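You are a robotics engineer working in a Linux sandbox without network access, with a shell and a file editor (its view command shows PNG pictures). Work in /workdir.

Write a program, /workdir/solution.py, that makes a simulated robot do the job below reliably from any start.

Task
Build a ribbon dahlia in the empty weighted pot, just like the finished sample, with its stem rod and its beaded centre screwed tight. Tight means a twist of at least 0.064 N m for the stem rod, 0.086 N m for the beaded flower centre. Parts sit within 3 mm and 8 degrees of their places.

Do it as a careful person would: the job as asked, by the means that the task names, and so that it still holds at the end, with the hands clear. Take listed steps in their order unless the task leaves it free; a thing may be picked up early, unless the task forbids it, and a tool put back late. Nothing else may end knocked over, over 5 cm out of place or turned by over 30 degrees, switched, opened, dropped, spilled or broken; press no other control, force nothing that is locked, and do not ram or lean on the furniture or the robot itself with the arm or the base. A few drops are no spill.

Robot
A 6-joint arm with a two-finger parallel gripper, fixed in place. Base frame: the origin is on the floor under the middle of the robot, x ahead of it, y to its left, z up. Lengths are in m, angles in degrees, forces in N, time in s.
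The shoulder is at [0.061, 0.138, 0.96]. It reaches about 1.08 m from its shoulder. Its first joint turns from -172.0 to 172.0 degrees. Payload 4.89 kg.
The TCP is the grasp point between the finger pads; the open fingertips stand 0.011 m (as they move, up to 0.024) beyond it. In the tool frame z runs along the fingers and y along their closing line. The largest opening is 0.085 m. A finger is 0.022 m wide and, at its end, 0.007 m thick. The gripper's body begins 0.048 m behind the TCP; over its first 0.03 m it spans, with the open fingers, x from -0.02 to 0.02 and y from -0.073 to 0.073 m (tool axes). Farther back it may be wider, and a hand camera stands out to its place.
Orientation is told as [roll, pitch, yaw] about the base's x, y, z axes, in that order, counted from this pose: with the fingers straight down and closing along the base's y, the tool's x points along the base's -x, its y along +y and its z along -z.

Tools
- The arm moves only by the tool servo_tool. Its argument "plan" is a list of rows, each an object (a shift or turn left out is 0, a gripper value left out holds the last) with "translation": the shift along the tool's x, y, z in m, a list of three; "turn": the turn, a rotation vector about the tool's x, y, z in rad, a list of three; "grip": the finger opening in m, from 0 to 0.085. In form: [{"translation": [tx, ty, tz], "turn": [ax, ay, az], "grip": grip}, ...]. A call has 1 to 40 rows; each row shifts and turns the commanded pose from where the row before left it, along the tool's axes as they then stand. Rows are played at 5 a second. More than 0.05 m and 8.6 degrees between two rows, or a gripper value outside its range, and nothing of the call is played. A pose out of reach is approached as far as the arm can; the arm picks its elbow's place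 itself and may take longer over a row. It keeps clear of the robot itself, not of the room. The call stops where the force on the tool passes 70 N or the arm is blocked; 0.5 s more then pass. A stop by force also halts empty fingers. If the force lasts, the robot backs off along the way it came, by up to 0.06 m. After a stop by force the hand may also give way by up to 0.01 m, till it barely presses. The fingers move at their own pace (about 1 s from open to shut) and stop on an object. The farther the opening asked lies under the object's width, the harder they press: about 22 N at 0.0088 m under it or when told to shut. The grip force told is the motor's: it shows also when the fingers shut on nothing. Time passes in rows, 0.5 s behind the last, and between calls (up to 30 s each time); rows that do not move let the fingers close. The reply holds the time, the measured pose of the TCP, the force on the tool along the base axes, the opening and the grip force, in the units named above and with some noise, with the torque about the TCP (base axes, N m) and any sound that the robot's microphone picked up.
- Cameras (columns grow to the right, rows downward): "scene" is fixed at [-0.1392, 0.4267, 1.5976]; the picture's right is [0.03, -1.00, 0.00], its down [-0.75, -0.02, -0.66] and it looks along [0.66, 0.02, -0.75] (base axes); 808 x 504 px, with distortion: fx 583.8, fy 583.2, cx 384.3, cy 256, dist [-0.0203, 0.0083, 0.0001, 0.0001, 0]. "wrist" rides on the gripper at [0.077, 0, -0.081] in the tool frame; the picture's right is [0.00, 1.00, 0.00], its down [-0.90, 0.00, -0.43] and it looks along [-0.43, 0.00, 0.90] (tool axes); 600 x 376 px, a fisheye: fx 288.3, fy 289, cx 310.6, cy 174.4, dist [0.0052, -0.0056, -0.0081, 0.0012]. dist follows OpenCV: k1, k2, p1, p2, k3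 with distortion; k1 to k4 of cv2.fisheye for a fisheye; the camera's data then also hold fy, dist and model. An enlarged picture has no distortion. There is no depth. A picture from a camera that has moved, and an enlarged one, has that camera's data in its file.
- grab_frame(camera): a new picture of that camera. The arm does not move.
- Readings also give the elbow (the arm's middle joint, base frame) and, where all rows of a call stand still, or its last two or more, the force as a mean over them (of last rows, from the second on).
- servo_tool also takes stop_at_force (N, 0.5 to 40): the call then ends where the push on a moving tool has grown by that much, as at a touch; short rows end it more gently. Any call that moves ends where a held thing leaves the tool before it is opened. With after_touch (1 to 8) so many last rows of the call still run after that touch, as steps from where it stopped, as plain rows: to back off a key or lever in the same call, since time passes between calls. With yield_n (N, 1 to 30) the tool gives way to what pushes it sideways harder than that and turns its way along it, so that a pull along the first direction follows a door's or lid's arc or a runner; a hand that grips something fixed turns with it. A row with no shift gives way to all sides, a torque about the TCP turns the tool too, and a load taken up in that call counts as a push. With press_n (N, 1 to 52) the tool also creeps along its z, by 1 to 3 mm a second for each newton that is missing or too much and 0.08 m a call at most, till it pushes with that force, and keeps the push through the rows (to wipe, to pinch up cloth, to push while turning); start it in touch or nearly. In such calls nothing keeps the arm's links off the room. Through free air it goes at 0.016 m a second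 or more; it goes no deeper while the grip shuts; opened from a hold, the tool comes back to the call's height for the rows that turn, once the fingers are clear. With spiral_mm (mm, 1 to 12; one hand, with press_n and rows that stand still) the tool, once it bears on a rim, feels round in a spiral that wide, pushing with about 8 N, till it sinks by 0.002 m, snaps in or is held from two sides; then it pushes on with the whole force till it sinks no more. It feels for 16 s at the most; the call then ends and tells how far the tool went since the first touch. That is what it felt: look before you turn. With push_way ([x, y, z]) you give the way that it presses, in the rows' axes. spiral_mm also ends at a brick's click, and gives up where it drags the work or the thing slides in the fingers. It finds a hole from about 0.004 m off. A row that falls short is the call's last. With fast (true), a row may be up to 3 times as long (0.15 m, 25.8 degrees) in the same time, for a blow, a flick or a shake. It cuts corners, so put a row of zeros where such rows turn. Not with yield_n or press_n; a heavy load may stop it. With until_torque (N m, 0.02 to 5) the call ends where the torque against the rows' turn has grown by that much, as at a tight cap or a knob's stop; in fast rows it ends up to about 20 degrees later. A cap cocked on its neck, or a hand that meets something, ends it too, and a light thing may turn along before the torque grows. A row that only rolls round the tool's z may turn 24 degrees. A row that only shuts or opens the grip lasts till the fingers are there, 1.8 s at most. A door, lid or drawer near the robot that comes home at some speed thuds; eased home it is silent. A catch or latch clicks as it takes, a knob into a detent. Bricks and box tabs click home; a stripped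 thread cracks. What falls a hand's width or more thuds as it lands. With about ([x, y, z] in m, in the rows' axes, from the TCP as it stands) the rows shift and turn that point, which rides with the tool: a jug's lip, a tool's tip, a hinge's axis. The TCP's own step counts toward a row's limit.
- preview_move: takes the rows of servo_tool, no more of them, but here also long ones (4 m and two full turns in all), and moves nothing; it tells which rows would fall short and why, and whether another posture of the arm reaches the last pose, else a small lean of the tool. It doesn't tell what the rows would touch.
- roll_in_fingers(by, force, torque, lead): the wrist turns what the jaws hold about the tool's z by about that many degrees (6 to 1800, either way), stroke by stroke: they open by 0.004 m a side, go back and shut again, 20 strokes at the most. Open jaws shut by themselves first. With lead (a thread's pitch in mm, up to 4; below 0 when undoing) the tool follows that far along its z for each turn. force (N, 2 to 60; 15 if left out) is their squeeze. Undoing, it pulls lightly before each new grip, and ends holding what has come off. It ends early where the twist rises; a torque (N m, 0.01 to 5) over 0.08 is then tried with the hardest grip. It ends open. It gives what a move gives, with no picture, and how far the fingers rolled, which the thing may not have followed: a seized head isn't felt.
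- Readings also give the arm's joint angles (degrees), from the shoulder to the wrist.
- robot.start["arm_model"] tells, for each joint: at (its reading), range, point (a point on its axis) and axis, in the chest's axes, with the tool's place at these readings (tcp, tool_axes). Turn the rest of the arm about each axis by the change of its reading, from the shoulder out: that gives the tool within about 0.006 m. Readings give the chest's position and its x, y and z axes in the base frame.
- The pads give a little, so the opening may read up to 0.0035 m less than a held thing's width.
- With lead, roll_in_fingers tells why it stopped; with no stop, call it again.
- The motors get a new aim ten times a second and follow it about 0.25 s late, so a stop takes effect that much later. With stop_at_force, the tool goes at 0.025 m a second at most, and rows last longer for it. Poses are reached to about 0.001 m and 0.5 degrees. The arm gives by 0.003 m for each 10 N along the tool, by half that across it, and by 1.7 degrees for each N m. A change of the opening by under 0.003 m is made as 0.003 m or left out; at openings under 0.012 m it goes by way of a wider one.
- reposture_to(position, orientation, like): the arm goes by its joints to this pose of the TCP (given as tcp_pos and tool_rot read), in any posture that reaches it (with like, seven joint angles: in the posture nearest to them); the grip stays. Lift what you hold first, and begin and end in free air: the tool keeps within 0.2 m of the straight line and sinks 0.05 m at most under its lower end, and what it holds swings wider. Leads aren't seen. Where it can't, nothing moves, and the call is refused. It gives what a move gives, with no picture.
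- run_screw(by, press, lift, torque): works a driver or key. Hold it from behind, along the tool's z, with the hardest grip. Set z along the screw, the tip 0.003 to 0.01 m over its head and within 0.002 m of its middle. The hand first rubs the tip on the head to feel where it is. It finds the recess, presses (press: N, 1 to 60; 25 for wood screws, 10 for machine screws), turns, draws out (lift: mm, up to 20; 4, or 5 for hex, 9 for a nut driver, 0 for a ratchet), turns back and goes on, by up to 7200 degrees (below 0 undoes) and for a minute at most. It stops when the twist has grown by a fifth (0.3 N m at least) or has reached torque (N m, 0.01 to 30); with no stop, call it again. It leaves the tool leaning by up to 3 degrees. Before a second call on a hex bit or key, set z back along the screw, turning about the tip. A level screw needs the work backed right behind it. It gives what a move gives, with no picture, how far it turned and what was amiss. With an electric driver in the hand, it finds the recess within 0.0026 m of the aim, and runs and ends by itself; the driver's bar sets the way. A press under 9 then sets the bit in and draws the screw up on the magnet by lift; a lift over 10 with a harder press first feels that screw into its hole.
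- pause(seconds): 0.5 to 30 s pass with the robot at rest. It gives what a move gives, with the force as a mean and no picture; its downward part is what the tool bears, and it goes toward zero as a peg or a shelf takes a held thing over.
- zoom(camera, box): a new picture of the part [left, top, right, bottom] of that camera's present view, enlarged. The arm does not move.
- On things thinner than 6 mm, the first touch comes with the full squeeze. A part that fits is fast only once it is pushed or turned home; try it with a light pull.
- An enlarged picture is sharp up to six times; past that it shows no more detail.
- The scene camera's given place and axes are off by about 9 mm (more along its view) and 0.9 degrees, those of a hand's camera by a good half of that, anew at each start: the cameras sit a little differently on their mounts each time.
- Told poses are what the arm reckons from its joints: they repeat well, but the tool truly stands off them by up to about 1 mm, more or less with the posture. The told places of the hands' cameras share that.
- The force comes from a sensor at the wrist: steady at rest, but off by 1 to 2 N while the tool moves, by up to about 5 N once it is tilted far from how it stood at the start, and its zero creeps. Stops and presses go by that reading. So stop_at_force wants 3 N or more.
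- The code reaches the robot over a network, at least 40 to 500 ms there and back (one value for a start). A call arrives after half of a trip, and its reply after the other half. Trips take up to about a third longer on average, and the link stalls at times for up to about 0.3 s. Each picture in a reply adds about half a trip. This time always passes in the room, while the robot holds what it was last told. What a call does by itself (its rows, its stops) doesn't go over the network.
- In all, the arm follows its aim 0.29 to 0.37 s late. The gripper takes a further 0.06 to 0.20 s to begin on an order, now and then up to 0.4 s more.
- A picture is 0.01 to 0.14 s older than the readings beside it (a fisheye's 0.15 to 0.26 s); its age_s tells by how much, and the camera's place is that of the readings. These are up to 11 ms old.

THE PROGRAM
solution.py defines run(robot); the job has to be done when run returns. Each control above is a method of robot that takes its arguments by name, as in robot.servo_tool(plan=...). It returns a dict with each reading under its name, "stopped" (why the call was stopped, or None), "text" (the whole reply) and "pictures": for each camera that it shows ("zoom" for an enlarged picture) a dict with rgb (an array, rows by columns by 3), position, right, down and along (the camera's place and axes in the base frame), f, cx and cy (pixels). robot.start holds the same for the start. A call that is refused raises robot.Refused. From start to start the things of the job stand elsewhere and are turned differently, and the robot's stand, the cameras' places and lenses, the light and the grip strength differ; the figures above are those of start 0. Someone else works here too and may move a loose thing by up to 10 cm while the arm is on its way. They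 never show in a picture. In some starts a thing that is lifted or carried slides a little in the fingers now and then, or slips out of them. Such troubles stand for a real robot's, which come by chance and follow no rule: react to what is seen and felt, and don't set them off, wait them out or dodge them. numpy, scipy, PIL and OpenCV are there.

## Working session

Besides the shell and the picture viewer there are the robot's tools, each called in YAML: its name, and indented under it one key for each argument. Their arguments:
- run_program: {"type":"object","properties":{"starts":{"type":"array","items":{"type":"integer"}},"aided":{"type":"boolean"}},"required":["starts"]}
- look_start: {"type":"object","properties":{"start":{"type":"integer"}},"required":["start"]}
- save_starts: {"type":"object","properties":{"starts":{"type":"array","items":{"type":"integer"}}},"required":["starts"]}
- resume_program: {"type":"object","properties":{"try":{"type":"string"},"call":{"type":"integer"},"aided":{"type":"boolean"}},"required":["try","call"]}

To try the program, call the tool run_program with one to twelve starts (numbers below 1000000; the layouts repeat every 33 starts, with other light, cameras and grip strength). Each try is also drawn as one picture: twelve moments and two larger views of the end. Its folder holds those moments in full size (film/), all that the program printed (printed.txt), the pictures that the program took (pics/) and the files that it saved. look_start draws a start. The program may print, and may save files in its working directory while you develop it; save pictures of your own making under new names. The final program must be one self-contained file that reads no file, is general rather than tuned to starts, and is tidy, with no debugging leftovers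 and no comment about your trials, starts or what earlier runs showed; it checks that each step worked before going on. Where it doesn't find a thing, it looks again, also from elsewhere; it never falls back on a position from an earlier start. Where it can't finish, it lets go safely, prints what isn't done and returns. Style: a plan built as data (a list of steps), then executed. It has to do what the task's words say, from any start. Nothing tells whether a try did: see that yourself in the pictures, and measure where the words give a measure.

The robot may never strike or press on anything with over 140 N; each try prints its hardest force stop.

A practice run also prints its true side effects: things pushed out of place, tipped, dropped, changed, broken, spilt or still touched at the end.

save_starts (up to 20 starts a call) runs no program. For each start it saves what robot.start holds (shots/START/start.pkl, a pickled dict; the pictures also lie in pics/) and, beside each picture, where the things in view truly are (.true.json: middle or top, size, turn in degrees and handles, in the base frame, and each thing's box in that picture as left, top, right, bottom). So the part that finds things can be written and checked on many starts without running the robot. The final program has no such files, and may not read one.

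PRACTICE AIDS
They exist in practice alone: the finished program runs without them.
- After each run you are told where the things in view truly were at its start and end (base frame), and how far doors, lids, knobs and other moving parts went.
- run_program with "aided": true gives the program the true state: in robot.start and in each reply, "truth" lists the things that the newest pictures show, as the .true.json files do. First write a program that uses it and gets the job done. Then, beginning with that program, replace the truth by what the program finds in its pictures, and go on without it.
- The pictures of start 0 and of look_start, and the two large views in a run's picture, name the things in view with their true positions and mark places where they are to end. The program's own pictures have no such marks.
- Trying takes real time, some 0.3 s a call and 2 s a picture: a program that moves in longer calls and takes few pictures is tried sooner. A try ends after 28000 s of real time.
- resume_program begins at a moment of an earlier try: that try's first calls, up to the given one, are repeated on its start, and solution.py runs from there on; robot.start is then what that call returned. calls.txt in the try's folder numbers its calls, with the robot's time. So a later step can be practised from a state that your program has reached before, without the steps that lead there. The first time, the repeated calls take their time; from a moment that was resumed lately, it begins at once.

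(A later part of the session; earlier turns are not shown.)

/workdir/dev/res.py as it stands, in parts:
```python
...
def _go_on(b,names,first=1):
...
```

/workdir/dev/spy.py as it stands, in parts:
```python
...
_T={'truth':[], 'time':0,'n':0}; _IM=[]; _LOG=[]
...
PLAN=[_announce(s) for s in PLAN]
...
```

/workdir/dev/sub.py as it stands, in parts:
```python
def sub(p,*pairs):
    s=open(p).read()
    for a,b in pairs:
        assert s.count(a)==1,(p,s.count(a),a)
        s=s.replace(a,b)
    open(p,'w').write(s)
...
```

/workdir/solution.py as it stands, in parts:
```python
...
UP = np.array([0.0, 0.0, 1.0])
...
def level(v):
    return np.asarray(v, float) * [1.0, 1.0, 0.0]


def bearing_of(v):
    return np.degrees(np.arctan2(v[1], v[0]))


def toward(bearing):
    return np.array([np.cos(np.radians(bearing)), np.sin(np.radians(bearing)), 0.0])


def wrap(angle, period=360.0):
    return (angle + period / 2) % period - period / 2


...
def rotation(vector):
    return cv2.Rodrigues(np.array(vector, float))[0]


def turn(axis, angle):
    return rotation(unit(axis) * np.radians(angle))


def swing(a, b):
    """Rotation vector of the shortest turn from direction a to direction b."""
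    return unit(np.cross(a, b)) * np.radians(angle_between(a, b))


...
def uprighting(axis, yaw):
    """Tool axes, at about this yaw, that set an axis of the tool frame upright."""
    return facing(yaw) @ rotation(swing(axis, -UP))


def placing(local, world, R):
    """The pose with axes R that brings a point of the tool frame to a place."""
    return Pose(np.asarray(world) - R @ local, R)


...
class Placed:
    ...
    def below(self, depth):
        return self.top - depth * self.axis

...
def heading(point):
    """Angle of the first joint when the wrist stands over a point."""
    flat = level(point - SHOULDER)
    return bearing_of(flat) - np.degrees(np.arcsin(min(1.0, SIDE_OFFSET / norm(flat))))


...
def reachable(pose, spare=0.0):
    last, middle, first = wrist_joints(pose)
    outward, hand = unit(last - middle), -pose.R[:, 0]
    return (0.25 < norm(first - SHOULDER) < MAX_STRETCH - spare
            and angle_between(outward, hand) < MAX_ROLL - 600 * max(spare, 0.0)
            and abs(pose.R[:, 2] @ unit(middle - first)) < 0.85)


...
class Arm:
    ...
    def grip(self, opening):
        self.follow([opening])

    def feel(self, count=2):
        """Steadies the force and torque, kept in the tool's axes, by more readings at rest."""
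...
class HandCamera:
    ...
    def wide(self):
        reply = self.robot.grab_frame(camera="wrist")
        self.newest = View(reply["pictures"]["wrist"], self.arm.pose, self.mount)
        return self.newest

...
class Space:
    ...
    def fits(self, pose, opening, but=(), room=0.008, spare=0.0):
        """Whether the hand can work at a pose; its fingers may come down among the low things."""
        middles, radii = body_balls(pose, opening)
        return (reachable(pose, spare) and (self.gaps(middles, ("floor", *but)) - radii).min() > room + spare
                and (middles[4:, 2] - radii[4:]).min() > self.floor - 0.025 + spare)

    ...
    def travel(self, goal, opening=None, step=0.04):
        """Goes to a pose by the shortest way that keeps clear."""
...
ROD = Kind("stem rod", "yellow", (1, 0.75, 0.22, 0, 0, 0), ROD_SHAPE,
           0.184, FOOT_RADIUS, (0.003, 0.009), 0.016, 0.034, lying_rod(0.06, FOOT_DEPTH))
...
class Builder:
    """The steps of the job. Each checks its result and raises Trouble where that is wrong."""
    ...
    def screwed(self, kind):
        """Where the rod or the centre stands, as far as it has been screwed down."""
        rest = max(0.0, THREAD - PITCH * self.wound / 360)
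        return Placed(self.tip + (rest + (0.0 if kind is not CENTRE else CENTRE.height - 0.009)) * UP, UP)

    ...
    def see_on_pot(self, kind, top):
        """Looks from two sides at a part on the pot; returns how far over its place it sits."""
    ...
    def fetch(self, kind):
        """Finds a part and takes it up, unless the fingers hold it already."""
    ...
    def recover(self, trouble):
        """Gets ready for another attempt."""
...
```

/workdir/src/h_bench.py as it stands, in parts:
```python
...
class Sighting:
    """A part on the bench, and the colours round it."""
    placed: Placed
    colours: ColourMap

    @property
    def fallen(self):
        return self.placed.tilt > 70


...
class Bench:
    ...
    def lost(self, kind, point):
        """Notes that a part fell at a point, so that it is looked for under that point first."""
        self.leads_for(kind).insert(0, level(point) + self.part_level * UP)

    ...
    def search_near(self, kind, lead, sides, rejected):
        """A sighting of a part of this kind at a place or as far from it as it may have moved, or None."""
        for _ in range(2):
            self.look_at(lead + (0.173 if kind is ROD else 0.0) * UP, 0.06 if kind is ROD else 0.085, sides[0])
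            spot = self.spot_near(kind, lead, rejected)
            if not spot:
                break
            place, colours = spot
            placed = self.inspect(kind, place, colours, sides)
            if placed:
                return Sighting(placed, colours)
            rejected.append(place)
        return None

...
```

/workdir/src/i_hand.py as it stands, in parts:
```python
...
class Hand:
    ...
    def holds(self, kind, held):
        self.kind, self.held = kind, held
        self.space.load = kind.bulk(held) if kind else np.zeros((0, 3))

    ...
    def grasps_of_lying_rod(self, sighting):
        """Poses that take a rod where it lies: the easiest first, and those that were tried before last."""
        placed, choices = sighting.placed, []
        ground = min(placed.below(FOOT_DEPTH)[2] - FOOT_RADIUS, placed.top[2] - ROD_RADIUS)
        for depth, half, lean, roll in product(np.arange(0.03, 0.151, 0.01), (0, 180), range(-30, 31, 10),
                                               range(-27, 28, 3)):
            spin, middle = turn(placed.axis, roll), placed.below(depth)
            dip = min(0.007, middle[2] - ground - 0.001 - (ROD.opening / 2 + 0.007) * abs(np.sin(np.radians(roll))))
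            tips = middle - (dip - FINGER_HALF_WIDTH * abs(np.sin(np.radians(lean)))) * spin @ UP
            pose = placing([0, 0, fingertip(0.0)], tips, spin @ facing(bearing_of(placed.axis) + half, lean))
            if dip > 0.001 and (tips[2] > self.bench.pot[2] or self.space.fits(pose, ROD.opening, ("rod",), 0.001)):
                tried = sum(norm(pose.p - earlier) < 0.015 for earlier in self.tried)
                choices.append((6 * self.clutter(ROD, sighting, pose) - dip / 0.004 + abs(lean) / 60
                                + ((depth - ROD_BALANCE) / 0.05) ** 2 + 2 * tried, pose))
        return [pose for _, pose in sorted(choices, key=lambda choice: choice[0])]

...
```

run_program:
  starts: [5,8,18,22,27,31]
  aided: true

```text
start 5: the program ran to its end; ended at 272 s after 115 calls; force stops 0; side effects: none; picture: runs/053_start5/film.png
truly, at the start (base frame, m): weighted pot middle [0.662, 0.663, 0.786], turned -50.0 degrees; stem sleeve middle [0.663, 0.47, 0.789], turned -43.0 degrees; leaf collar middle [0.759, 0.367, 0.785], turned -43.0 degrees; stem sleeve middle [0.7, 0.436, 0.789], turned -43.0 degrees; leaf collar middle [0.836, 0.361, 0.785], turned -43.0 degrees; calyx middle [0.493, 0.639, 0.785], turned 45.0 degrees; largest petal ring middle [0.359, 0.914, 0.785], turned 21.0 degrees; large petal ring middle [0.556, 0.758, 0.787], turned 29.0 degrees; medium petal ring middle [0.747, 0.522, 0.789], turned -43.0 degrees; small petal ring middle [0.841, 0.449, 0.79], turned -43.0 degrees; smallest petal ring middle [0.4, 0.69, 0.789], turned 150.0 degrees; stem rod middle [0.925, 0.385, 0.862], turned -43.0 degrees; beaded flower centre middle [0.841, 0.293, 0.792], turned -43.0 degrees
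truly, at the end (base frame, m): weighted pot middle [0.662, 0.663, 0.786], turned -50.0 degrees; stem sleeve middle [0.663, 0.47, 0.789], turned -43.0 degrees; leaf collar middle [0.759, 0.367, 0.785], turned -43.0 degrees; stem sleeve middle [0.7, 0.436, 0.789], turned -43.0 degrees; leaf collar middle [0.836, 0.361, 0.785], turned -43.0 degrees; calyx middle [0.493, 0.639, 0.785], turned 45.0 degrees; largest petal ring middle [0.359, 0.914, 0.785], turned 21.0 degrees; large petal ring middle [0.556, 0.758, 0.787], turned 29.0 degrees; medium petal ring middle [0.747, 0.522, 0.789], turned -43.0 degrees; small petal ring middle [0.841, 0.449, 0.79], turned -43.0 degrees; smallest petal ring middle [0.4, 0.69, 0.789], turned 150.0 degrees; stem rod middle [0.786, 0.651, 0.801], turned -38.0 degrees; beaded flower centre middle [0.841, 0.293, 0.792], turned -43.0 degrees; finished dahlia middle [0.858, 0.701, 0.884], turned -42.0 degrees; stem parts board middle [0.793, 0.425, 0.769], turned -43.0 degrees; ribbon offcut middle [0.936, 0.586, 0.761], its own corners [[0.918, 0.581, 0.762], [0.936, 0.572, 0.762], [0.949, 0.593, 0.761], [0.942, 0.597, 0.761]], 100% lying open
c54 dropped s 0.8 way -72 [([0.786, 0.651, 0.801], -38.0, 68)]
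c68 stand the stem rod in the pot the fingers cannot get at the stem rod
c83 stand the stem rod in the pot the fingers cannot get at the stem rod
c98 stand the stem rod in the pot the fingers cannot get at the stem rod
c113 stand the stem rod in the pot the fingers cannot get at the stem rod
c115 GAVE UP

start 8: the program ran to its end; ended at 233 s after 127 calls; force stops 0; side effects: none; picture: runs/053_start8/film.png
truly, at the start (base frame, m): weighted pot middle [0.578, 0.644, 0.786], turned -53.0 degrees; stem sleeve middle [0.621, 0.49, 0.789], turned -47.0 degrees; leaf collar middle [0.708, 0.38, 0.785], turned -47.0 degrees; stem sleeve middle [0.655, 0.454, 0.789], turned -47.0 degrees; leaf collar middle [0.784, 0.369, 0.785], turned -47.0 degrees; calyx middle [0.413, 0.604, 0.77], turned -103.0 degrees; largest petal ring middle [0.357, 0.864, 0.785], turned 37.0 degrees; large petal ring middle [0.442, 0.735, 0.787], turned -49.0 degrees; medium petal ring middle [0.709, 0.536, 0.789], turned -47.0 degrees; small petal ring middle [0.797, 0.455, 0.79], turned -47.0 degrees; smallest petal ring middle [0.296, 0.695, 0.78], turned -29.0 degrees; stem rod middle [0.875, 0.385, 0.862], turned -47.0 degrees; beaded flower centre middle [0.784, 0.3, 0.792], turned -47.0 degrees
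truly, at the end (base frame, m): weighted pot middle [0.577, 0.645, 0.786], turned -53.0 degrees; stem sleeve middle [0.621, 0.49, 0.789], turned -47.0 degrees; leaf collar middle [0.708, 0.38, 0.785], turned -47.0 degrees; stem sleeve middle [0.655, 0.454, 0.789], turned -47.0 degrees; leaf collar middle [0.784, 0.369, 0.785], turned -47.0 degrees; calyx middle [0.413, 0.604, 0.77], turned -103.0 degrees; largest petal ring middle [0.357, 0.864, 0.785], turned 37.0 degrees; large petal ring middle [0.442, 0.735, 0.787], turned -49.0 degrees; medium petal ring middle [0.709, 0.536, 0.789], turned -47.0 degrees; small petal ring middle [0.796, 0.455, 0.79], turned -47.0 degrees; smallest petal ring middle [0.296, 0.695, 0.78], turned -29.0 degrees; stem rod middle [0.577, 0.645, 0.902], turned 76.0 degrees; beaded flower centre middle [0.783, 0.3, 0.792], turned -47.0 degrees; finished dahlia middle [0.797, 0.718, 0.884], turned -43.0 degrees; petal board middle [0.362, 0.781, 0.769], turned -49.0 degrees; stem parts board middle [0.746, 0.436, 0.769], turned -47.0 degrees
c53 dropped s 0.4 way 164 [([0.654, 0.466, 0.784], -85.0, 93)]
c127 high 0.3 [([0.577, 0.645, 0.902], 76.0, 0)]

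start 18: the program ran to its end; ended at 222 s after 128 calls; force stops 0; side effects: none; picture: runs/053_start18/film.png
truly, at the start (base frame, m): weighted pot middle [0.543, 0.683, 0.786], turned -62.0 degrees; stem sleeve middle [0.565, 0.519, 0.789], turned -43.0 degrees; leaf collar middle [0.659, 0.415, 0.785], turned -43.0 degrees; stem sleeve middle [0.601, 0.484, 0.789], turned -43.0 degrees; leaf collar middle [0.736, 0.408, 0.785], turned -43.0 degrees; calyx middle [0.239, 0.732, 0.767], turned -16.0 degrees; largest petal ring middle [0.297, 0.918, 0.785], turned 147.0 degrees; large petal ring middle [0.39, 0.79, 0.787], turned -47.0 degrees; medium petal ring middle [0.649, 0.57, 0.789], turned -43.0 degrees; small petal ring middle [0.742, 0.495, 0.79], turned -43.0 degrees; smallest petal ring middle [0.188, 0.802, 0.777], turned -66.0 degrees; stem rod middle [0.825, 0.43, 0.862], turned -43.0 degrees; beaded flower centre middle [0.74, 0.34, 0.792], turned -43.0 degrees; stem parts board middle [0.693, 0.473, 0.769], turned -43.0 degrees
truly, at the end (base frame, m): weighted pot middle [0.545, 0.685, 0.786], turned -63.0 degrees; stem sleeve middle [0.565, 0.519, 0.789], turned -43.0 degrees; leaf collar middle [0.659, 0.415, 0.785], turned -43.0 degrees; stem sleeve middle [0.601, 0.484, 0.789], turned -43.0 degrees; leaf collar middle [0.734, 0.411, 0.785], turned -46.0 degrees; calyx middle [0.239, 0.732, 0.767], turned -16.0 degrees; largest petal ring middle [0.297, 0.918, 0.785], turned 147.0 degrees; large petal ring middle [0.39, 0.79, 0.787], turned -47.0 degrees; medium petal ring middle [0.649, 0.57, 0.789], turned -43.0 degrees; small petal ring middle [0.742, 0.495, 0.79], turned -43.0 degrees; smallest petal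 ring middle [0.188, 0.802, 0.777], turned -66.0 degrees; stem rod middle [0.545, 0.685, 0.902], turned -123.0 degrees; beaded flower centre middle [0.741, 0.337, 0.792], turned -44.0 degrees; finished dahlia middle [0.747, 0.71, 0.884], turned -62.0 degrees; stem parts board middle [0.693, 0.473, 0.769], turned -43.0 degrees; petal board middle [0.308, 0.834, 0.769], turned -47.0 degrees
c53 dropped s 0.0 way -157 [([0.72, 0.389, 0.784], 126.0, 93)]
c128 high 0.2 [([0.545, 0.685, 0.902], -123.0, 0)]

start 22: the program ran to its end; ended at 155 s after 79 calls; force stops 0; side effects: none; picture: runs/053_start22/film.png
truly, at the start (base frame, m): weighted pot middle [0.612, 0.698, 0.786], turned -36.0 degrees; stem sleeve middle [0.625, 0.533, 0.789], turned -43.0 degrees; leaf collar middle [0.719, 0.428, 0.785], turned -43.0 degrees; stem sleeve middle [0.661, 0.498, 0.789], turned -43.0 degrees; leaf collar middle [0.796, 0.422, 0.785], turned -43.0 degrees; calyx middle [0.358, 0.712, 0.785], turned -2.0 degrees; largest petal ring middle [0.243, 0.868, 0.785], turned -47.0 degrees; large petal ring middle [0.443, 0.791, 0.787], turned -46.0 degrees; medium petal ring middle [0.709, 0.583, 0.789], turned -43.0 degrees; small petal ring middle [0.802, 0.509, 0.79], turned -43.0 degrees; smallest petal ring middle [0.362, 0.908, 0.789], turned 33.0 degrees; stem rod middle [0.886, 0.444, 0.862], turned -43.0 degrees; beaded flower centre middle [0.8, 0.353, 0.792], turned -43.0 degrees
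truly, at the end (base frame, m): weighted pot middle [0.638, 0.751, 0.786], turned -38.0 degrees; stem sleeve middle [0.625, 0.533, 0.789], turned -43.0 degrees; leaf collar middle [0.719, 0.428, 0.785], turned -43.0 degrees; stem sleeve middle [0.661, 0.498, 0.789], turned -43.0 degrees; leaf collar middle [0.796, 0.422, 0.785], turned -43.0 degrees; largest petal ring middle [0.243, 0.868, 0.785], turned -47.0 degrees; medium petal ring middle [0.709, 0.583, 0.789], turned -43.0 degrees; small petal ring middle [0.789, 0.505, 0.797], turned -27.0 degrees; stem rod middle [0.768, 0.471, 0.784], turned -97.0 degrees; beaded flower centre middle [0.8, 0.353, 0.792], turned -43.0 degrees; stem parts board middle [0.754, 0.487, 0.769], turned -43.0 degrees; sponge middle [0.937, 0.541, 0.776]; finished dahlia middle [0.843, 0.705, 0.884], turned -25.0 degrees; ribbon offcut middle [0.901, 0.621, 0.761], its own corners [[0.883, 0.616, 0.762], [0.9, 0.606, 0.762], [0.914, 0.628, 0.761], [0.907, 0.632, 0.761]], 100% lying open; hot glue stick middle [1.027, 0.61, 0.767], turned 45.0 degrees; hot glue stick middle [1.037, 0.62, 0.767], turned 45.0 degrees
c29 find the empty pot the views of the pot's insert do not agree
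c79 !! [79 t155] stopped in row 5: the held thing left the tool; the commanded pose is now the measured one [] [0.8092, 0.4818, 1.0037] [0.5, 1.
       ~~~~^^^^^^^^^^^^^^^
  File "solution.py", line 2045, in _run
    b.space.travel(pose); b.arm.grip(0.085); hand.holds(None,None); b.arm.feel(4); b.bench.lost(ROD,foot); b.camera.wide()
    ~~~~~~~~~~~~~~^^^^^^
  File "solution.py", line 766, in travel
    arm.follow(steps + [goal, goal])
    ~~~~~~~~~~^^^^^^^^^^^^^^^^^^^^^^
  File "solution.py", line 244, in follow
    raise Trouble(f"the arm did not get there ({reply['stopped'] or 'out of reach'})")
<run_path>.Trouble: the arm did not get there (stopped in row 5: the held thing left the tool; the commanded pose is now the measured one)

start 27: the program ran to its end; ended at 363 s after 151 calls; force stops 0; side effects: none; picture: runs/053_start27/film.png
truly, at the start (base frame, m): weighted pot middle [0.585, 0.579, 0.786], turned -67.0 degrees; stem sleeve middle [0.595, 0.409, 0.789], turned -42.0 degrees; leaf collar middle [0.692, 0.307, 0.785], turned -42.0 degrees; stem sleeve middle [0.632, 0.376, 0.789], turned -42.0 degrees; leaf collar middle [0.768, 0.302, 0.785], turned -42.0 degrees; calyx middle [0.379, 0.664, 0.785], turned -71.0 degrees; largest petal ring middle [0.235, 0.809, 0.783], turned -23.0 degrees; large petal ring middle [0.487, 0.691, 0.787], turned -47.0 degrees; medium petal ring middle [0.679, 0.462, 0.789], turned -42.0 degrees; small petal ring middle [0.773, 0.39, 0.79], turned -42.0 degrees; smallest petal ring middle [0.307, 0.624, 0.775], turned 51.0 degrees; stem rod middle [0.858, 0.327, 0.862], turned -42.0 degrees; beaded flower centre middle [0.774, 0.234, 0.792], turned -42.0 degrees; stem parts board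 middle [0.725, 0.366, 0.769], turned -42.0 degrees
truly, at the end (base frame, m): weighted pot middle [0.586, 0.577, 0.786], turned -77.0 degrees; stem sleeve middle [0.595, 0.409, 0.789], turned -42.0 degrees; leaf collar middle [0.676, 0.306, 0.785], turned -18.0 degrees; stem sleeve middle [0.632, 0.376, 0.789], turned -42.0 degrees; leaf collar middle [0.777, 0.296, 0.785], turned -40.0 degrees; calyx middle [0.379, 0.664, 0.785], turned -71.0 degrees; largest petal ring middle [0.235, 0.809, 0.783], turned -23.0 degrees; large petal ring middle [0.487, 0.691, 0.787], turned -47.0 degrees; medium petal ring middle [0.679, 0.462, 0.789], turned -42.0 degrees; small petal ring middle [0.775, 0.39, 0.79], turned -53.0 degrees; smallest petal ring middle [0.307, 0.624, 0.775], turned 51.0 degrees; stem rod middle [0.586, 0.577, 0.902], turned -130.0 degrees; beaded flower centre middle [0.774, 0.234, 0.792], turned -42.0 degrees; finished dahlia middle [0.817, 0.628, 0.884], turned -15.0 degrees; petal board middle [0.372, 0.717, 0.769], turned -49.0 degrees; stem parts board middle [0.725, 0.366, 0.769], turned -42.0 degrees
c53 dropped s 0.2 way -125 [([0.747, 0.277, 0.783], 138.0, 93)]
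c98 stand the stem rod in the pot the stem rod is no longer where it was
c151 high 0.4 [([0.586, 0.577, 0.902], -130.0, 0)]

start 31: the program ran to its end; ended at 264 s after 133 calls; force stops 0; side effects: none; picture: runs/053_start31/film.png
truly, at the start (base frame, m): weighted pot middle [0.542, 0.566, 0.786], turned -42.0 degrees; stem sleeve middle [0.588, 0.396, 0.789], turned -39.0 degrees; leaf collar middle [0.69, 0.3, 0.785], turned -39.0 degrees; stem sleeve middle [0.627, 0.364, 0.789], turned -39.0 degrees; leaf collar middle [0.767, 0.3, 0.785], turned -39.0 degrees; calyx middle [0.33, 0.586, 0.769], turned 45.0 degrees; largest petal ring middle [0.217, 0.808, 0.785], turned -43.0 degrees; large petal ring middle [0.432, 0.712, 0.787], turned 126.0 degrees; medium petal ring middle [0.668, 0.453, 0.789], turned -39.0 degrees; small petal ring middle [0.766, 0.387, 0.79], turned -39.0 degrees; smallest petal ring middle [0.307, 0.69, 0.789], turned -45.0 degrees; stem rod middle [0.855, 0.329, 0.862], turned -39.0 degrees; beaded flower centre middle [0.777, 0.232, 0.792], turned -39.0 degrees; stem parts board middle [0.72, 0.36, 0.769], turned -39.0 degrees
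truly, at the end (base frame, m): weighted pot middle [0.542, 0.567, 0.786], turned -43.0 degrees; stem sleeve middle [0.588, 0.396, 0.789], turned -39.0 degrees; leaf collar middle [0.69, 0.3, 0.785], turned -39.0 degrees; stem sleeve middle [0.627, 0.364, 0.789], turned -39.0 degrees; leaf collar middle [0.767, 0.3, 0.785], turned -40.0 degrees; calyx middle [0.33, 0.586, 0.769], turned 45.0 degrees; largest petal ring middle [0.217, 0.808, 0.785], turned -43.0 degrees; large petal ring middle [0.432, 0.712, 0.787], turned 126.0 degrees; medium petal ring middle [0.668, 0.453, 0.789], turned -39.0 degrees; small petal ring middle [0.766, 0.387, 0.79], turned -39.0 degrees; smallest petal ring middle [0.307, 0.69, 0.789], turned -45.0 degrees; stem rod middle [0.542, 0.567, 0.901], turned 3.0 degrees; beaded flower centre middle [0.777, 0.232, 0.792], turned -39.0 degrees; finished dahlia middle [0.787, 0.611, 0.884], turned -49.0 degrees; petal board middle [0.344, 0.735, 0.769], turned -45.0 degrees; stem parts board middle [0.72, 0.36, 0.769], turned -39.0 degrees
c55 dropped s 0.0 way -141 [([0.794, 0.272, 0.784], -48.0, 93)]
c133 high 0.5 [([0.542, 0.567, 0.901], 3.0, 0)]
```

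```bash
cd /workdir && python - <<'EOF'
import sys; sys.path.insert(0,'dev')
from sub import sub, between
sub('src/h_bench.py',('''    colours: ColourMap

    @property
    def fallen(self):
        return self.placed.tilt > 70
''','''    colours: ColourMap
    fallen: bool
'''),('return Sighting(placed, colours)','return Sighting(placed, colours, placed.tilt > (30 if kind is ROD else 70))'))
sub('src/i_hand.py',('''            if dip > 0.001 and (tips[2] > self.bench.pot[2] or self.space.fits(pose, ROD.opening, ("rod",), 0.001)):
''','''            if (dip > 0.001 and abs(pose.R[:, 2] @ placed.axis) < 0.55
                    and (tips[2] > self.bench.pot[2] or self.space.fits(pose, ROD.opening, ("rod",), 0.001))):
'''))
EOF
cat > dev/rod_b.py <<'EOF'

def _rod(): return [(t['centre'],t.get('yaw'),t.get('tilt')) for t in _T['truth'] if 'rod' in t['name']]
def _run(robot):
    b=Builder(robot); _T['b']=b; _go_on(b,PLAN[:1],0); b.attempt=0
    key=int(abs(b.bench.pot[0]*1e6))%100000
    rng=np.random.default_rng(key)
    for _ in range(3):
        try: b.fetch(ROD); break
        except Trouble as t: print('helper',t); b.recover(t)
    hand=b.hand; start=hand.origin.placed.below(ROD.height)
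    for _ in range(200):
        s=rng.uniform(0.35,0.85); way=bearing_of(b.bench.pot-start)+rng.uniform(-120,120)
        foot=level(start+s*(b.bench.pot-start))+(0.79 if s==0 else 0.83)*UP
        axis=turn(toward(way+90),rng.uniform(10,16))@UP
        pose=placing(hand.held.below(ROD.height),foot,rotation(swing(UP,axis))@uprighting(hand.held.axis,heading(foot)))
        if b.space.fits(pose,0.03) and reachable(pose,0.005): break
    try:
        b.space.travel(pose); b.arm.grip(0.085); hand.holds(None,None); b.arm.feel(4); b.bench.lost(ROD,foot)
    except Trouble as t: print('helper',t); b.recover(t)
    b.camera.wide()
    print('dropped s %.1f way %.0f'%(s,wrap(way-heading(foot))),_rod())
    if _go_on(b,PLAN[1:2]): print('high %.1f'%(1e3*b.see_on_pot(ROD,b.screwed(ROD).top)),_rod())
EOF
grep -n "Sighting(" -r src dev/spy.py dev/res.py; ./build.sh spy && cat dev/res.py dev/rod_b.py >> solution.py
```

```text
src/h_bench.py:232:                return Sighting(placed, colours, placed.tilt > (30 if kind is ROD else 70))
1984 solution.py
```

run_program:
  starts: [5,8,18,22,32,0]
  aided: true

```text
start 5: the program ran to its end; ended at 275 s after 136 calls; force stops 0; side effects: none; picture: runs/054_start5/film.png
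truly, at the start (base frame, m): weighted pot middle [0.662, 0.663, 0.786], turned -50.0 degrees; stem sleeve middle [0.663, 0.47, 0.789], turned -43.0 degrees; leaf collar middle [0.759, 0.367, 0.785], turned -43.0 degrees; stem sleeve middle [0.7, 0.436, 0.789], turned -43.0 degrees; leaf collar middle [0.836, 0.361, 0.785], turned -43.0 degrees; calyx middle [0.493, 0.639, 0.785], turned 45.0 degrees; largest petal ring middle [0.359, 0.914, 0.785], turned 21.0 degrees; large petal ring middle [0.556, 0.758, 0.787], turned 29.0 degrees; medium petal ring middle [0.747, 0.522, 0.789], turned -43.0 degrees; small petal ring middle [0.841, 0.449, 0.79], turned -43.0 degrees; smallest petal ring middle [0.4, 0.69, 0.789], turned 150.0 degrees; stem rod middle [0.925, 0.385, 0.862], turned -43.0 degrees; beaded flower centre middle [0.841, 0.293, 0.792], turned -43.0 degrees
truly, at the end (base frame, m): weighted pot middle [0.663, 0.664, 0.786], turned -51.0 degrees; stem sleeve middle [0.663, 0.47, 0.789], turned -43.0 degrees; leaf collar middle [0.759, 0.367, 0.785], turned -43.0 degrees; stem sleeve middle [0.7, 0.436, 0.789], turned -43.0 degrees; leaf collar middle [0.835, 0.361, 0.785], turned -43.0 degrees; calyx middle [0.493, 0.639, 0.785], turned 45.0 degrees; largest petal ring middle [0.359, 0.914, 0.785], turned 21.0 degrees; large petal ring middle [0.556, 0.758, 0.787], turned 29.0 degrees; medium petal ring middle [0.743, 0.504, 0.789], turned -64.0 degrees; small petal ring middle [0.84, 0.449, 0.79], turned -43.0 degrees; smallest petal ring middle [0.4, 0.69, 0.789], turned 150.0 degrees; stem rod middle [0.663, 0.664, 0.902], turned 157.0 degrees; beaded flower centre middle [0.841, 0.293, 0.792], turned -43.0 degrees; finished dahlia middle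 [0.858, 0.701, 0.884], turned -42.0 degrees; petal board middle [0.438, 0.785, 0.769], turned -45.0 degrees; stem parts board middle [0.793, 0.425, 0.769], turned -43.0 degrees
c55 dropped s 0.6 way 168 [([0.664, 0.568, 0.767], 148.0, 92)]
c136 high -0.4 [([0.663, 0.664, 0.902], 157.0, 0)]

start 8: the program ran to its end; ended at 1097 s after 687 calls; force stops 0; side effects: none; picture: runs/054_start8/film.png
truly, at the start (base frame, m): weighted pot middle [0.578, 0.644, 0.786], turned -53.0 degrees; stem sleeve middle [0.621, 0.49, 0.789], turned -47.0 degrees; leaf collar middle [0.708, 0.38, 0.785], turned -47.0 degrees; stem sleeve middle [0.655, 0.454, 0.789], turned -47.0 degrees; leaf collar middle [0.784, 0.369, 0.785], turned -47.0 degrees; calyx middle [0.413, 0.604, 0.77], turned -103.0 degrees; largest petal ring middle [0.357, 0.864, 0.785], turned 37.0 degrees; large petal ring middle [0.442, 0.735, 0.787], turned -49.0 degrees; medium petal ring middle [0.709, 0.536, 0.789], turned -47.0 degrees; small petal ring middle [0.797, 0.455, 0.79], turned -47.0 degrees; smallest petal ring middle [0.296, 0.695, 0.78], turned -29.0 degrees; stem rod middle [0.875, 0.385, 0.862], turned -47.0 degrees; beaded flower centre middle [0.784, 0.3, 0.792], turned -47.0 degrees
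truly, at the end (base frame, m): weighted pot middle [0.578, 0.644, 0.786], turned -53.0 degrees; leaf collar middle [0.708, 0.38, 0.785], turned -47.0 degrees; stem sleeve middle [0.655, 0.454, 0.789], turned -47.0 degrees; leaf collar middle [0.784, 0.369, 0.785], turned -47.0 degrees; calyx middle [0.413, 0.604, 0.77], turned -103.0 degrees; largest petal ring middle [0.357, 0.864, 0.785], turned 37.0 degrees; large petal ring middle [0.442, 0.735, 0.787], turned -49.0 degrees; medium petal ring middle [0.622, 0.524, 0.794], turned -140.0 degrees; small petal ring middle [0.796, 0.455, 0.79], turned -47.0 degrees; smallest petal ring middle [0.296, 0.695, 0.78], turned -29.0 degrees; stem rod middle [0.586, 0.476, 0.781], turned -42.0 degrees; beaded flower centre middle [0.784, 0.3, 0.792], turned -47.0 degrees; stem parts board middle [0.746, 0.436, 0.769], turned -47.0 degrees; sponge middle [0.902, 0.506, 0.776]; finished dahlia middle [0.797, 0.718, 0.884], turned -43.0 degrees; ribbon offcut middle [0.866, 0.585, 0.761], its own corners [[0.848, 0.581, 0.762], [0.865, 0.571, 0.762], [0.879, 0.592, 0.761], [0.872, 0.596, 0.761]], 100% lying open
truly, parts that move: lamp head turns from 0 (shut) to 55 (open) degrees: 0 at the start, 0 to 0 on the way, 0 at the end
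c53 dropped s 0.7 way 150 [([0.586, 0.476, 0.781], -42.0, 95)]
c293 stand the stem rod in the pot no stem rod is to be seen
c459 stand the stem rod in the pot the stem rod is no longer where it was
c481 stand the stem rod in the pot the stem rod is no longer where it was
c685 stand the stem rod in the pot no stem rod is to be seen
c687 GAVE UP

start 18: the program ran to its end; ended at 266 s after 148 calls; force stops 0; side effects: none; picture: runs/054_start18/film.png
truly, at the start (base frame, m): weighted pot middle [0.543, 0.683, 0.786], turned -62.0 degrees; stem sleeve middle [0.565, 0.519, 0.789], turned -43.0 degrees; leaf collar middle [0.659, 0.415, 0.785], turned -43.0 degrees; stem sleeve middle [0.601, 0.484, 0.789], turned -43.0 degrees; leaf collar middle [0.736, 0.408, 0.785], turned -43.0 degrees; calyx middle [0.239, 0.732, 0.767], turned -16.0 degrees; largest petal ring middle [0.297, 0.918, 0.785], turned 147.0 degrees; large petal ring middle [0.39, 0.79, 0.787], turned -47.0 degrees; medium petal ring middle [0.649, 0.57, 0.789], turned -43.0 degrees; small petal ring middle [0.742, 0.495, 0.79], turned -43.0 degrees; smallest petal ring middle [0.188, 0.802, 0.777], turned -66.0 degrees; stem rod middle [0.825, 0.43, 0.862], turned -43.0 degrees; beaded flower centre middle [0.74, 0.34, 0.792], turned -43.0 degrees; stem parts board middle [0.693, 0.473, 0.769], turned -43.0 degrees
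truly, at the end (base frame, m): weighted pot middle [0.543, 0.685, 0.786], turned -62.0 degrees; stem sleeve middle [0.573, 0.511, 0.789], turned -44.0 degrees; leaf collar middle [0.659, 0.415, 0.785], turned -43.0 degrees; stem sleeve middle [0.602, 0.485, 0.789], turned -43.0 degrees; leaf collar middle [0.735, 0.408, 0.785], turned -43.0 degrees; calyx middle [0.239, 0.732, 0.767], turned -16.0 degrees; largest petal ring middle [0.297, 0.918, 0.785], turned 147.0 degrees; large petal ring middle [0.39, 0.79, 0.787], turned -47.0 degrees; medium petal ring middle [0.643, 0.561, 0.789], turned -68.0 degrees; small petal ring middle [0.742, 0.495, 0.79], turned -43.0 degrees; smallest petal ring middle [0.188, 0.802, 0.777], turned -66.0 degrees; stem rod middle [0.543, 0.685, 0.902], turned 14.0 degrees; beaded flower centre middle [0.739, 0.34, 0.792], turned -43.0 degrees; finished dahlia middle [0.747, 0.71, 0.884], turned -62.0 degrees; stem parts board middle [0.693, 0.473, 0.769], turned -43.0 degrees; petal board middle [0.308, 0.834, 0.769], turned -47.0 degrees
c52 dropped s 0.6 way 108 [([0.561, 0.524, 0.785], -46.0, 96)]
c72 stand the stem rod in the pot the fingers met something before they were round the stem rod
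c148 high 0.3 [([0.543, 0.685, 0.902], 14.0, 0)]

start 22: the program ran to its end; ended at 270 s after 129 calls; force stops 0; side effects: none; picture: runs/054_start22/film.png
truly, at the start (base frame, m): weighted pot middle [0.612, 0.698, 0.786], turned -36.0 degrees; stem sleeve middle [0.625, 0.533, 0.789], turned -43.0 degrees; leaf collar middle [0.719, 0.428, 0.785], turned -43.0 degrees; stem sleeve middle [0.661, 0.498, 0.789], turned -43.0 degrees; leaf collar middle [0.796, 0.422, 0.785], turned -43.0 degrees; calyx middle [0.358, 0.712, 0.785], turned -2.0 degrees; largest petal ring middle [0.243, 0.868, 0.785], turned -47.0 degrees; large petal ring middle [0.443, 0.791, 0.787], turned -46.0 degrees; medium petal ring middle [0.709, 0.583, 0.789], turned -43.0 degrees; small petal ring middle [0.802, 0.509, 0.79], turned -43.0 degrees; smallest petal ring middle [0.362, 0.908, 0.789], turned 33.0 degrees; stem rod middle [0.886, 0.444, 0.862], turned -43.0 degrees; beaded flower centre middle [0.8, 0.353, 0.792], turned -43.0 degrees
truly, at the end (base frame, m): weighted pot middle [0.614, 0.702, 0.786], turned -37.0 degrees; stem sleeve middle [0.625, 0.532, 0.789], turned -43.0 degrees; leaf collar middle [0.719, 0.428, 0.785], turned -43.0 degrees; stem sleeve middle [0.661, 0.498, 0.789], turned -43.0 degrees; leaf collar middle [0.796, 0.422, 0.785], turned -43.0 degrees; calyx middle [0.358, 0.712, 0.785], turned -2.0 degrees; largest petal ring middle [0.243, 0.868, 0.785], turned -47.0 degrees; large petal ring middle [0.443, 0.791, 0.787], turned -46.0 degrees; medium petal ring middle [0.701, 0.583, 0.789], turned -31.0 degrees; small petal ring middle [0.802, 0.509, 0.79], turned -43.0 degrees; smallest petal ring middle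 [0.362, 0.908, 0.789], turned 33.0 degrees; stem rod middle [0.614, 0.702, 0.902], turned 150.0 degrees; beaded flower centre middle [0.8, 0.353, 0.792], turned -43.0 degrees; finished dahlia middle [0.843, 0.705, 0.884], turned -25.0 degrees; stem parts board middle [0.754, 0.486, 0.769], turned -43.0 degrees; ribbon petal middle [0.717, 0.945, 0.762], its own corners [[0.708, 0.953, 0.761], [0.715, 0.935, 0.762], [0.725, 0.941, 0.761], [0.719, 0.955, 0.761]], 100% lying open
c53 dropped s 0.5 way 99 [([0.633, 0.59, 0.784], -127.0, 104)]
c129 high 1.0 [([0.614, 0.702, 0.902], 150.0, 0)]

start 32: the program ran to its end; ended at 561 s after 303 calls; force stops 0; side effects: none; picture: runs/054_start32/film.png
truly, at the start (base frame, m): weighted pot middle [0.5, 0.637, 0.786], turned -49.0 degrees; stem sleeve middle [0.465, 0.456, 0.789], turned -46.0 degrees; leaf collar middle [0.554, 0.347, 0.785], turned -46.0 degrees; stem sleeve middle [0.5, 0.42, 0.789], turned -46.0 degrees; leaf collar middle [0.631, 0.337, 0.785], turned -46.0 degrees; calyx middle [0.302, 0.638, 0.785], turned 94.0 degrees; largest petal ring middle [0.167, 0.881, 0.785], turned -135.0 degrees; large petal ring middle [0.325, 0.758, 0.787], turned -41.0 degrees; medium petal ring middle [0.552, 0.503, 0.789], turned -46.0 degrees; small petal ring middle [0.641, 0.424, 0.79], turned -46.0 degrees; smallest petal ring middle [0.212, 0.71, 0.789], turned -140.0 degrees; stem rod middle [0.721, 0.355, 0.862], turned -46.0 degrees; beaded flower centre middle [0.631, 0.269, 0.792], turned -46.0 degrees; stem parts board middle [0.592, 0.404, 0.769], turned -46.0 degrees
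truly, at the end (base frame, m): weighted pot middle [0.379, 0.646, 0.796], turned 121.0 degrees; stem sleeve middle [0.465, 0.456, 0.789], turned -46.0 degrees; leaf collar middle [0.554, 0.347, 0.785], turned -46.0 degrees; stem sleeve middle [0.5, 0.42, 0.789], turned -46.0 degrees; leaf collar middle [0.631, 0.337, 0.785], turned -46.0 degrees; calyx middle [0.35, 0.649, 0.769], turned 113.0 degrees; largest petal ring middle [0.16, 0.888, 0.785], turned -136.0 degrees; large petal ring middle [0.315, 0.762, 0.787], turned -42.0 degrees; medium petal ring middle [0.553, 0.501, 0.789], turned -45.0 degrees; small petal ring middle [0.641, 0.424, 0.79], turned -46.0 degrees; smallest petal ring middle [0.202, 0.717, 0.789], turned -140.0 degrees; stem rod middle [0.408, 0.643, 0.908], turned 137.0 degrees; beaded flower centre middle [0.631, 0.269, 0.792], turned -46.0 degrees; stem parts board middle [0.592, 0.404, 0.769], turned -46.0 degrees; finished dahlia middle [0.693, 0.659, 0.884], turned -32.0 degrees
truly, parts that move: lamp head turns from 0 (shut) to 55 (open) degrees: 0 at the start, 0 to 0 on the way, 0 at the end
c54 dropped s 0.7 way -7 [([0.619, 0.586, 0.853], -31.0, 37)]
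c133 stand the stem rod in the pot the pot is not where it was
c151 !! [151 t306] stopped in row 20: the held thing left the tool; the commanded pose is now the measured one [] [0.4142, 0.6283, 0.8908] [-1.6,
c151 stand the stem rod in the pot the arm did not get there (stopped in row 20: the held thing left the tool; the commanded pose is now the meas
c246 stand the stem rod in the pot the pot is not where it was
c273 stand the stem rod in the pot the pot is not where it was
c303 GAVE UP

start 0: the program ran to its end; ended at 306 s after 160 calls; force stops 0; side effects: none; picture: runs/054_start0/film.png
truly, at the start (base frame, m): weighted pot middle [0.598, 0.478, 0.786], turned -46.0 degrees; stem sleeve middle [0.611, 0.31, 0.789], turned -38.0 degrees; leaf collar middle [0.714, 0.215, 0.785], turned -38.0 degrees; stem sleeve middle [0.651, 0.279, 0.789], turned -38.0 degrees; leaf collar middle [0.791, 0.215, 0.785], turned -38.0 degrees; calyx middle [0.42, 0.52, 0.785], turned -47.0 degrees; largest petal ring middle [0.282, 0.732, 0.785], turned -124.0 degrees; large petal ring middle [0.473, 0.6, 0.787], turned -47.0 degrees; medium petal ring middle [0.691, 0.369, 0.789], turned -38.0 degrees; small petal ring middle [0.79, 0.303, 0.79], turned -38.0 degrees; smallest petal ring middle [0.334, 0.548, 0.779], turned 51.0 degrees; stem rod middle [0.879, 0.246, 0.862], turned -38.0 degrees; beaded flower centre middle [0.801, 0.148, 0.792], turned -38.0 degrees; stem parts board middle [0.744, 0.276, 0.769], turned -38.0 degrees
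truly, at the end (base frame, m): weighted pot middle [0.598, 0.478, 0.786], turned -46.0 degrees; stem sleeve middle [0.611, 0.31, 0.789], turned -38.0 degrees; leaf collar middle [0.714, 0.215, 0.785], turned -38.0 degrees; stem sleeve middle [0.651, 0.279, 0.789], turned -38.0 degrees; leaf collar middle [0.791, 0.215, 0.785], turned -38.0 degrees; calyx middle [0.42, 0.52, 0.785], turned -47.0 degrees; largest petal ring middle [0.282, 0.732, 0.785], turned -124.0 degrees; large petal ring middle [0.473, 0.6, 0.787], turned -47.0 degrees; medium petal ring middle [0.691, 0.369, 0.789], turned -38.0 degrees; small petal ring middle [0.79, 0.303, 0.79], turned -38.0 degrees; smallest petal ring middle [0.334, 0.548, 0.779], turned 51.0 degrees; stem rod middle [0.542, 0.399, 0.767], turned -85.0 degrees; beaded flower centre middle [0.801, 0.148, 0.792], turned -38.0 degrees; stem parts board middle [0.744, 0.276, 0.769], turned -38.0 degrees
c52 dropped s 0.8 way -166 [([0.543, 0.394, 0.767], -74.0, 92)]
c67 stand the stem rod in the pot the fingers cannot get at the stem rod
c101 stand the stem rod in the pot the fingers met something before they were round the stem rod
c123 stand the stem rod in the pot the fingers closed to 0 mm, which is not the stem rod
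c157 !! [157 t300] stopped in row 1: the held thing left the tool; the commanded pose is now the measured one [] [0.5459, 0.3866, 0.791] [-2.3, -
c157 stand the stem rod in the pot the arm did not get there (stopped in row 1: the held thing left the tool; the commanded pose is now the measu
c160 GAVE UP
```

```bash
cd /workdir && cut -c1-230 runs/054_start32/log.txt | head -70; sed -n 100,155p runs/054_start32/calls.txt | cut -c1-200
```

```text
== find the empty pot (call 1, t 0) 
   mount [-1.5, -4.6, 2.3] [-0.31, -0.22, -0.2] pot [500.0, 636.6, 812.2] bearing 58.25 {'sample': [0.692, 0.656], 'rod': [0.714, 0.357], 'flower': [0.5, 0.637]}
     9 inspect     c39 su 0.72 top [720.9, 354.6, 957.8] tilt 0.1 off [2.6, -1.1, -4.4] | stem rod d[0.1, 0.4] z[0.77, 0.954] tilt 0
   grasp stem rod turned 0 lean -0
    11 take        c44 su 0.75 top [720.9, 354.9, 957.7] tilt 0.2 off [0.0, 0.3, -0.1] | stem rod d[0.1, 0.1] z[0.77, 0.954] tilt 0
   lifted width 0.0061 held [0.9, 0.0, -10.0] [0.0, 0.0, -1.0]
dropped s 0.7 way -7 [([0.619, 0.586, 0.853], -31.0, 37)]
== stand the stem rod in the pot (call 54, t 110) pot:-49.0
    12 inspect     c60 su 0.23 top [584.8, 558.5, 949.3] tilt 0.4 off [2.2, -3.5, -12.9] | stem rod d[34.2, 27.5] z[0.771, 0.935] tilt 37
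    14 inspect_fallen_rod c64 su 0.82 top [583.3, 562.5, 800.7] tilt 37.4 off [-12.0, 1.0, 31.2] | stem rod d[35.7, 23.5] z[0.771, 0.935] tilt 37
    16 inspect_fallen_rod c68 su 0.83 top [583.5, 562.6, 805.2] tilt 37.6 off [0.2, 0.1, 4.5] | stem rod d[35.5, 23.4] z[0.771, 0.935] tilt 37
    18 take        c71 su 0.51 top [666.2, 616.6, 932.9] tilt 37.0 off [-0.4, 0.4, -0.6] | finished dah d[26.8, 42.4] z[0.76, 1.008] tilt 0
   lifted width 0.0061 held [-110.9, 0.0, -46.8] [-0.85, 0.0, -0.53]
    [77] touch [0.4773, 0.6349, 0.8418]
    [78] touch [0.4772, 0.6348, 0.8418]
   stood up stem rod from bearing -4
    19 inspect     c86 su 0.00 top [543.0, 634.3, 962.2] tilt 0.0 off [0.0, 0.0, 0.0] | weighted pot d[-43.0, 2.7] z[0.76, 0.812] tilt 0
    21 inspect_fallen_rod c90 su 0.57 top [525.0, 638.3, 827.2] tilt 93.6 off [-29.7, 5.1, 57.7] | weighted pot d[-25.0, -1.3] z[0.76, 0.812] tilt 0
    23 inspect_fallen_rod c94 su 0.71 top [524.9, 639.4, 826.8] tilt 94.8 off [-0.1, 1.1, -0.4] | weighted pot d[-24.9, -2.4] z[0.76, 0.812] tilt 0
    25 take        c100 su 0.43 top [364.7, 623.8, 813.2] tilt 94.5 off [0.5, 0.4, -0.1] | calyx d[-62.7, 14.2] z[0.778, 0.793] tilt 0
   lifted width 0.0061 held [-42.6, 0.0, -34.6] [-0.64, 0.0, -0.77]
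    26 sight_mouth c105 su 0.96 top [500.4, 636.4, 812.2] tilt 0.0 off [0.4, -0.2, 0.0] | weighted pot d[-0.4, 0.6] z[0.76, 0.812] tilt 0
    27 check_hold  c107 su 0.78 top [496.7, 638.9, 849.2] tilt 1.0 off [-3.7, 2.0, -0.4] | weighted pot d[3.3, -1.9] z[0.76, 0.812] tilt 0
   hold moved 4.8 stem rod width 0.0061 held [-42.7, 0.4, -33.9] [-0.62, 0.0, -0.78]
    28 check_hold  c109 su 0.72 top [500.6, 637.0, 849.7] tilt 0.5 off [0.5, 0.6, 0.0] | weighted pot d[-0.6, 0.0] z[0.76, 0.812] tilt 0
    [116] touch [0.511, 0.6285, 0.9426]
    [117] touch [0.5115, 0.6283, 0.9424]
   fast False calls 8 depth -2.3
    29 sight_mouth c131 su 0.24 top [499.6, 628.8, 812.2] tilt 0.0 off [-0.8, -7.6, 0.0] | stem rod d[0.4, 35.2] z[0.834, 1.014] tilt 21
    30 sight_mouth c133 su 0.19 top [499.7, 630.3, 812.2] tilt 0.0 off [-0.7, -6.1, 0.0] | stem rod d[-34.7, -27.3] z[0.835, 1.02] tilt 14
stand the stem rod in the pot the pot is not where it was
== stand the stem rod in the pot (call 150, t 296) 
!! [151 t306] stopped in row 20: the held thing left the tool; the commanded pose is now the measured one [] [0.4142, 0.6283, 0.8908] [-1.6, 1.3, 2.8] 0.0
stand the stem rod in the pot the arm did not get there (stopped in row 20: the held thing left the tool; the commanded pose is now the measured one)
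== stand the stem rod in the pot (call 153, t 308) 
    31 inspect     c168 su 0.07 top [638.0, 251.2, 977.0] tilt 0.6 off [4.4, -20.6, 14.8] | beaded flowe d[-7.0, 17.8] z[0.778, 0.806] tilt 0
    33 inspect_fallen_rod c172 su 0.39 top [635.9, 267.8, 792.6] tilt 21.4 off [-3.9, 2.3, 23.1] | beaded flowe d[-4.9, 1.2] z[0.778, 0.806] tilt 0
    35 inspect     c179 su 0.14 top [733.2, 450.8, 976.4] tilt 0.1 off [-11.4, -10.0, 14.2] | sponge d[62.8, 19.2] zNone tilt None
    37 inspect_fallen_rod c183 su 0.43 top [738.9, 470.4, 780.4] tilt 91.8 off [-18.9, 4.1, 10.9] | sponge d[57.1, -0.4] zNone tilt None
    39 inspect     c214 su 0.00 top [638.7, 263.6, 962.2] tilt 0.0 off [0.0, 0.0, 0.0] | beaded flowe d[-7.7, 5.4] z[0.778, 0.806] tilt 0
    41 inspect_fallen_rod c218 su 0.40 top [653.1, 247.8, 775.5] tilt 86.9 off [2.7, -13.8, 6.0] | beaded flowe d[-22.1, 21.2] z[0.778, 0.806] tilt 0
    43 inspect     c227 su 0.00 top [368.7, 657.1, 962.2] tilt 0.0 off [0.0, 0.0, 0.0] | stem rod d[17.3, -15.1] z[0.817, 1.0] tilt 18
    45 inspect_fallen_rod c231 su 0.64 top [366.0, 651.0, 841.7] tilt 18.6 off [-13.9, -7.6, 72.2] | weighted pot d[-12.0, 6.0] z[0.752, 0.844] tilt 18
    47 inspect_fallen_rod c235 su 0.62 top [363.3, 652.2, 839.3] tilt 18.8 off [-2.8, 1.3, -2.4] | weighted pot d[-9.3, 4.8] z[0.752, 0.844] tilt 18
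   grasp stem rod turned 100 lean -0
    49 take        c239 su 0.52 top [410.7, 629.2, 992.7] tilt 18.6 off [0.5, -0.3, 0.0] | stem rod d[-24.7, 12.8] z[0.817, 1.0] tilt 18
   lifted width 0.0061 held [-0.6, 0.0, -10.2] [0.0, 0.0, -1.0]
    50 sight_mouth c244 su 0.27 top [510.0, 638.4, 812.2] tilt 0.0 off [9.6, 2.0, 0.0] | weighted pot d[15.0, 47.6] z[0.783, 0.855] tilt 9
    51 sight_mouth c246 su 0.31 top [498.6, 631.7, 812.2] tilt 0.0 off [-1.8, -4.7, 0.0] | weighted pot d[30.4, -41.7] z[0.784, 0.852] tilt 7
stand the stem rod in the pot the pot is not where it was
== stand the stem rod in the pot (call 269, t 500) 
    52 sight_mouth c271 su 0.27 top [500.1, 634.9, 812.2] tilt 0.0 off [-0.3, -1.5, 0.0] | weighted pot d[22.9, -43.9] z[0.783, 0.849] tilt 6
    53 sight_mouth c273 su 0.31 top [505.0, 635.9, 812.2] tilt 0.0 off [4.6, -0.5, 0.0] | weighted pot d[6.0, 49.1] z[0.784, 0.847] tilt 5
stand the stem rod in the pot the pot is not where it was
    [299] touch [0.4077, 0.6322, 0.99]
    [300] touch [0.4073, 0.6322, 0.9899]
GAVE UP
100 219.1 s zoom
101 222.2 s servo_tool
102 223.9 s servo_tool
103 225.6 s servo_tool
104 230.3 s servo_tool
105 230.6 s zoom
106 232.5 s servo_tool
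107 232.7 s zoom
108 234.0 s servo_tool
109 234.2 s zoom
110 235.5 s servo_tool
111 236.6 s servo_tool
112 237.7 s servo_tool
113 238.8 s servo_tool
114 239.8 s servo_tool
115 240.9 s servo_tool
116 242.8 s servo_tool
117 244.1 s servo_tool
118 245.2 s servo_tool
119 246.2 s servo_tool
120 252.5 s servo_tool
121 253.6 s servo_tool
122 254.7 s servo_tool
123 255.8 s servo_tool
124 256.9 s servo_tool
125 257.9 s servo_tool
126 259.0 s servo_tool
127 260.1 s servo_tool
128 261.2 s servo_tool
129 262.3 s servo_tool
130 271.0 s servo_tool
131 271.2 s zoom
132 273.3 s servo_tool
133 273.5 s zoom
134 274.8 s servo_tool
135 276.3 s servo_tool
136 282.2 s servo_tool
137 282.5 s grab_frame
138 283.1 s zoom
139 285.7 s servo_tool
140 285.9 s grab_frame
141 286.4 s zoom
142 289.0 s servo_tool
143 289.2 s grab_frame
144 289.6 s zoom
145 292.2 s servo_tool
146 292.5 s grab_frame
147 292.8 s zoom
148 295.5 s servo_tool
149 295.7 s grab_frame
150 296.0 s zoom
151 305.7 s servo_tool
152 306.8 s servo_tool
153 308.3 s servo_tool
154 316.6 s servo_tool
155 316.9 s grab_frame
```

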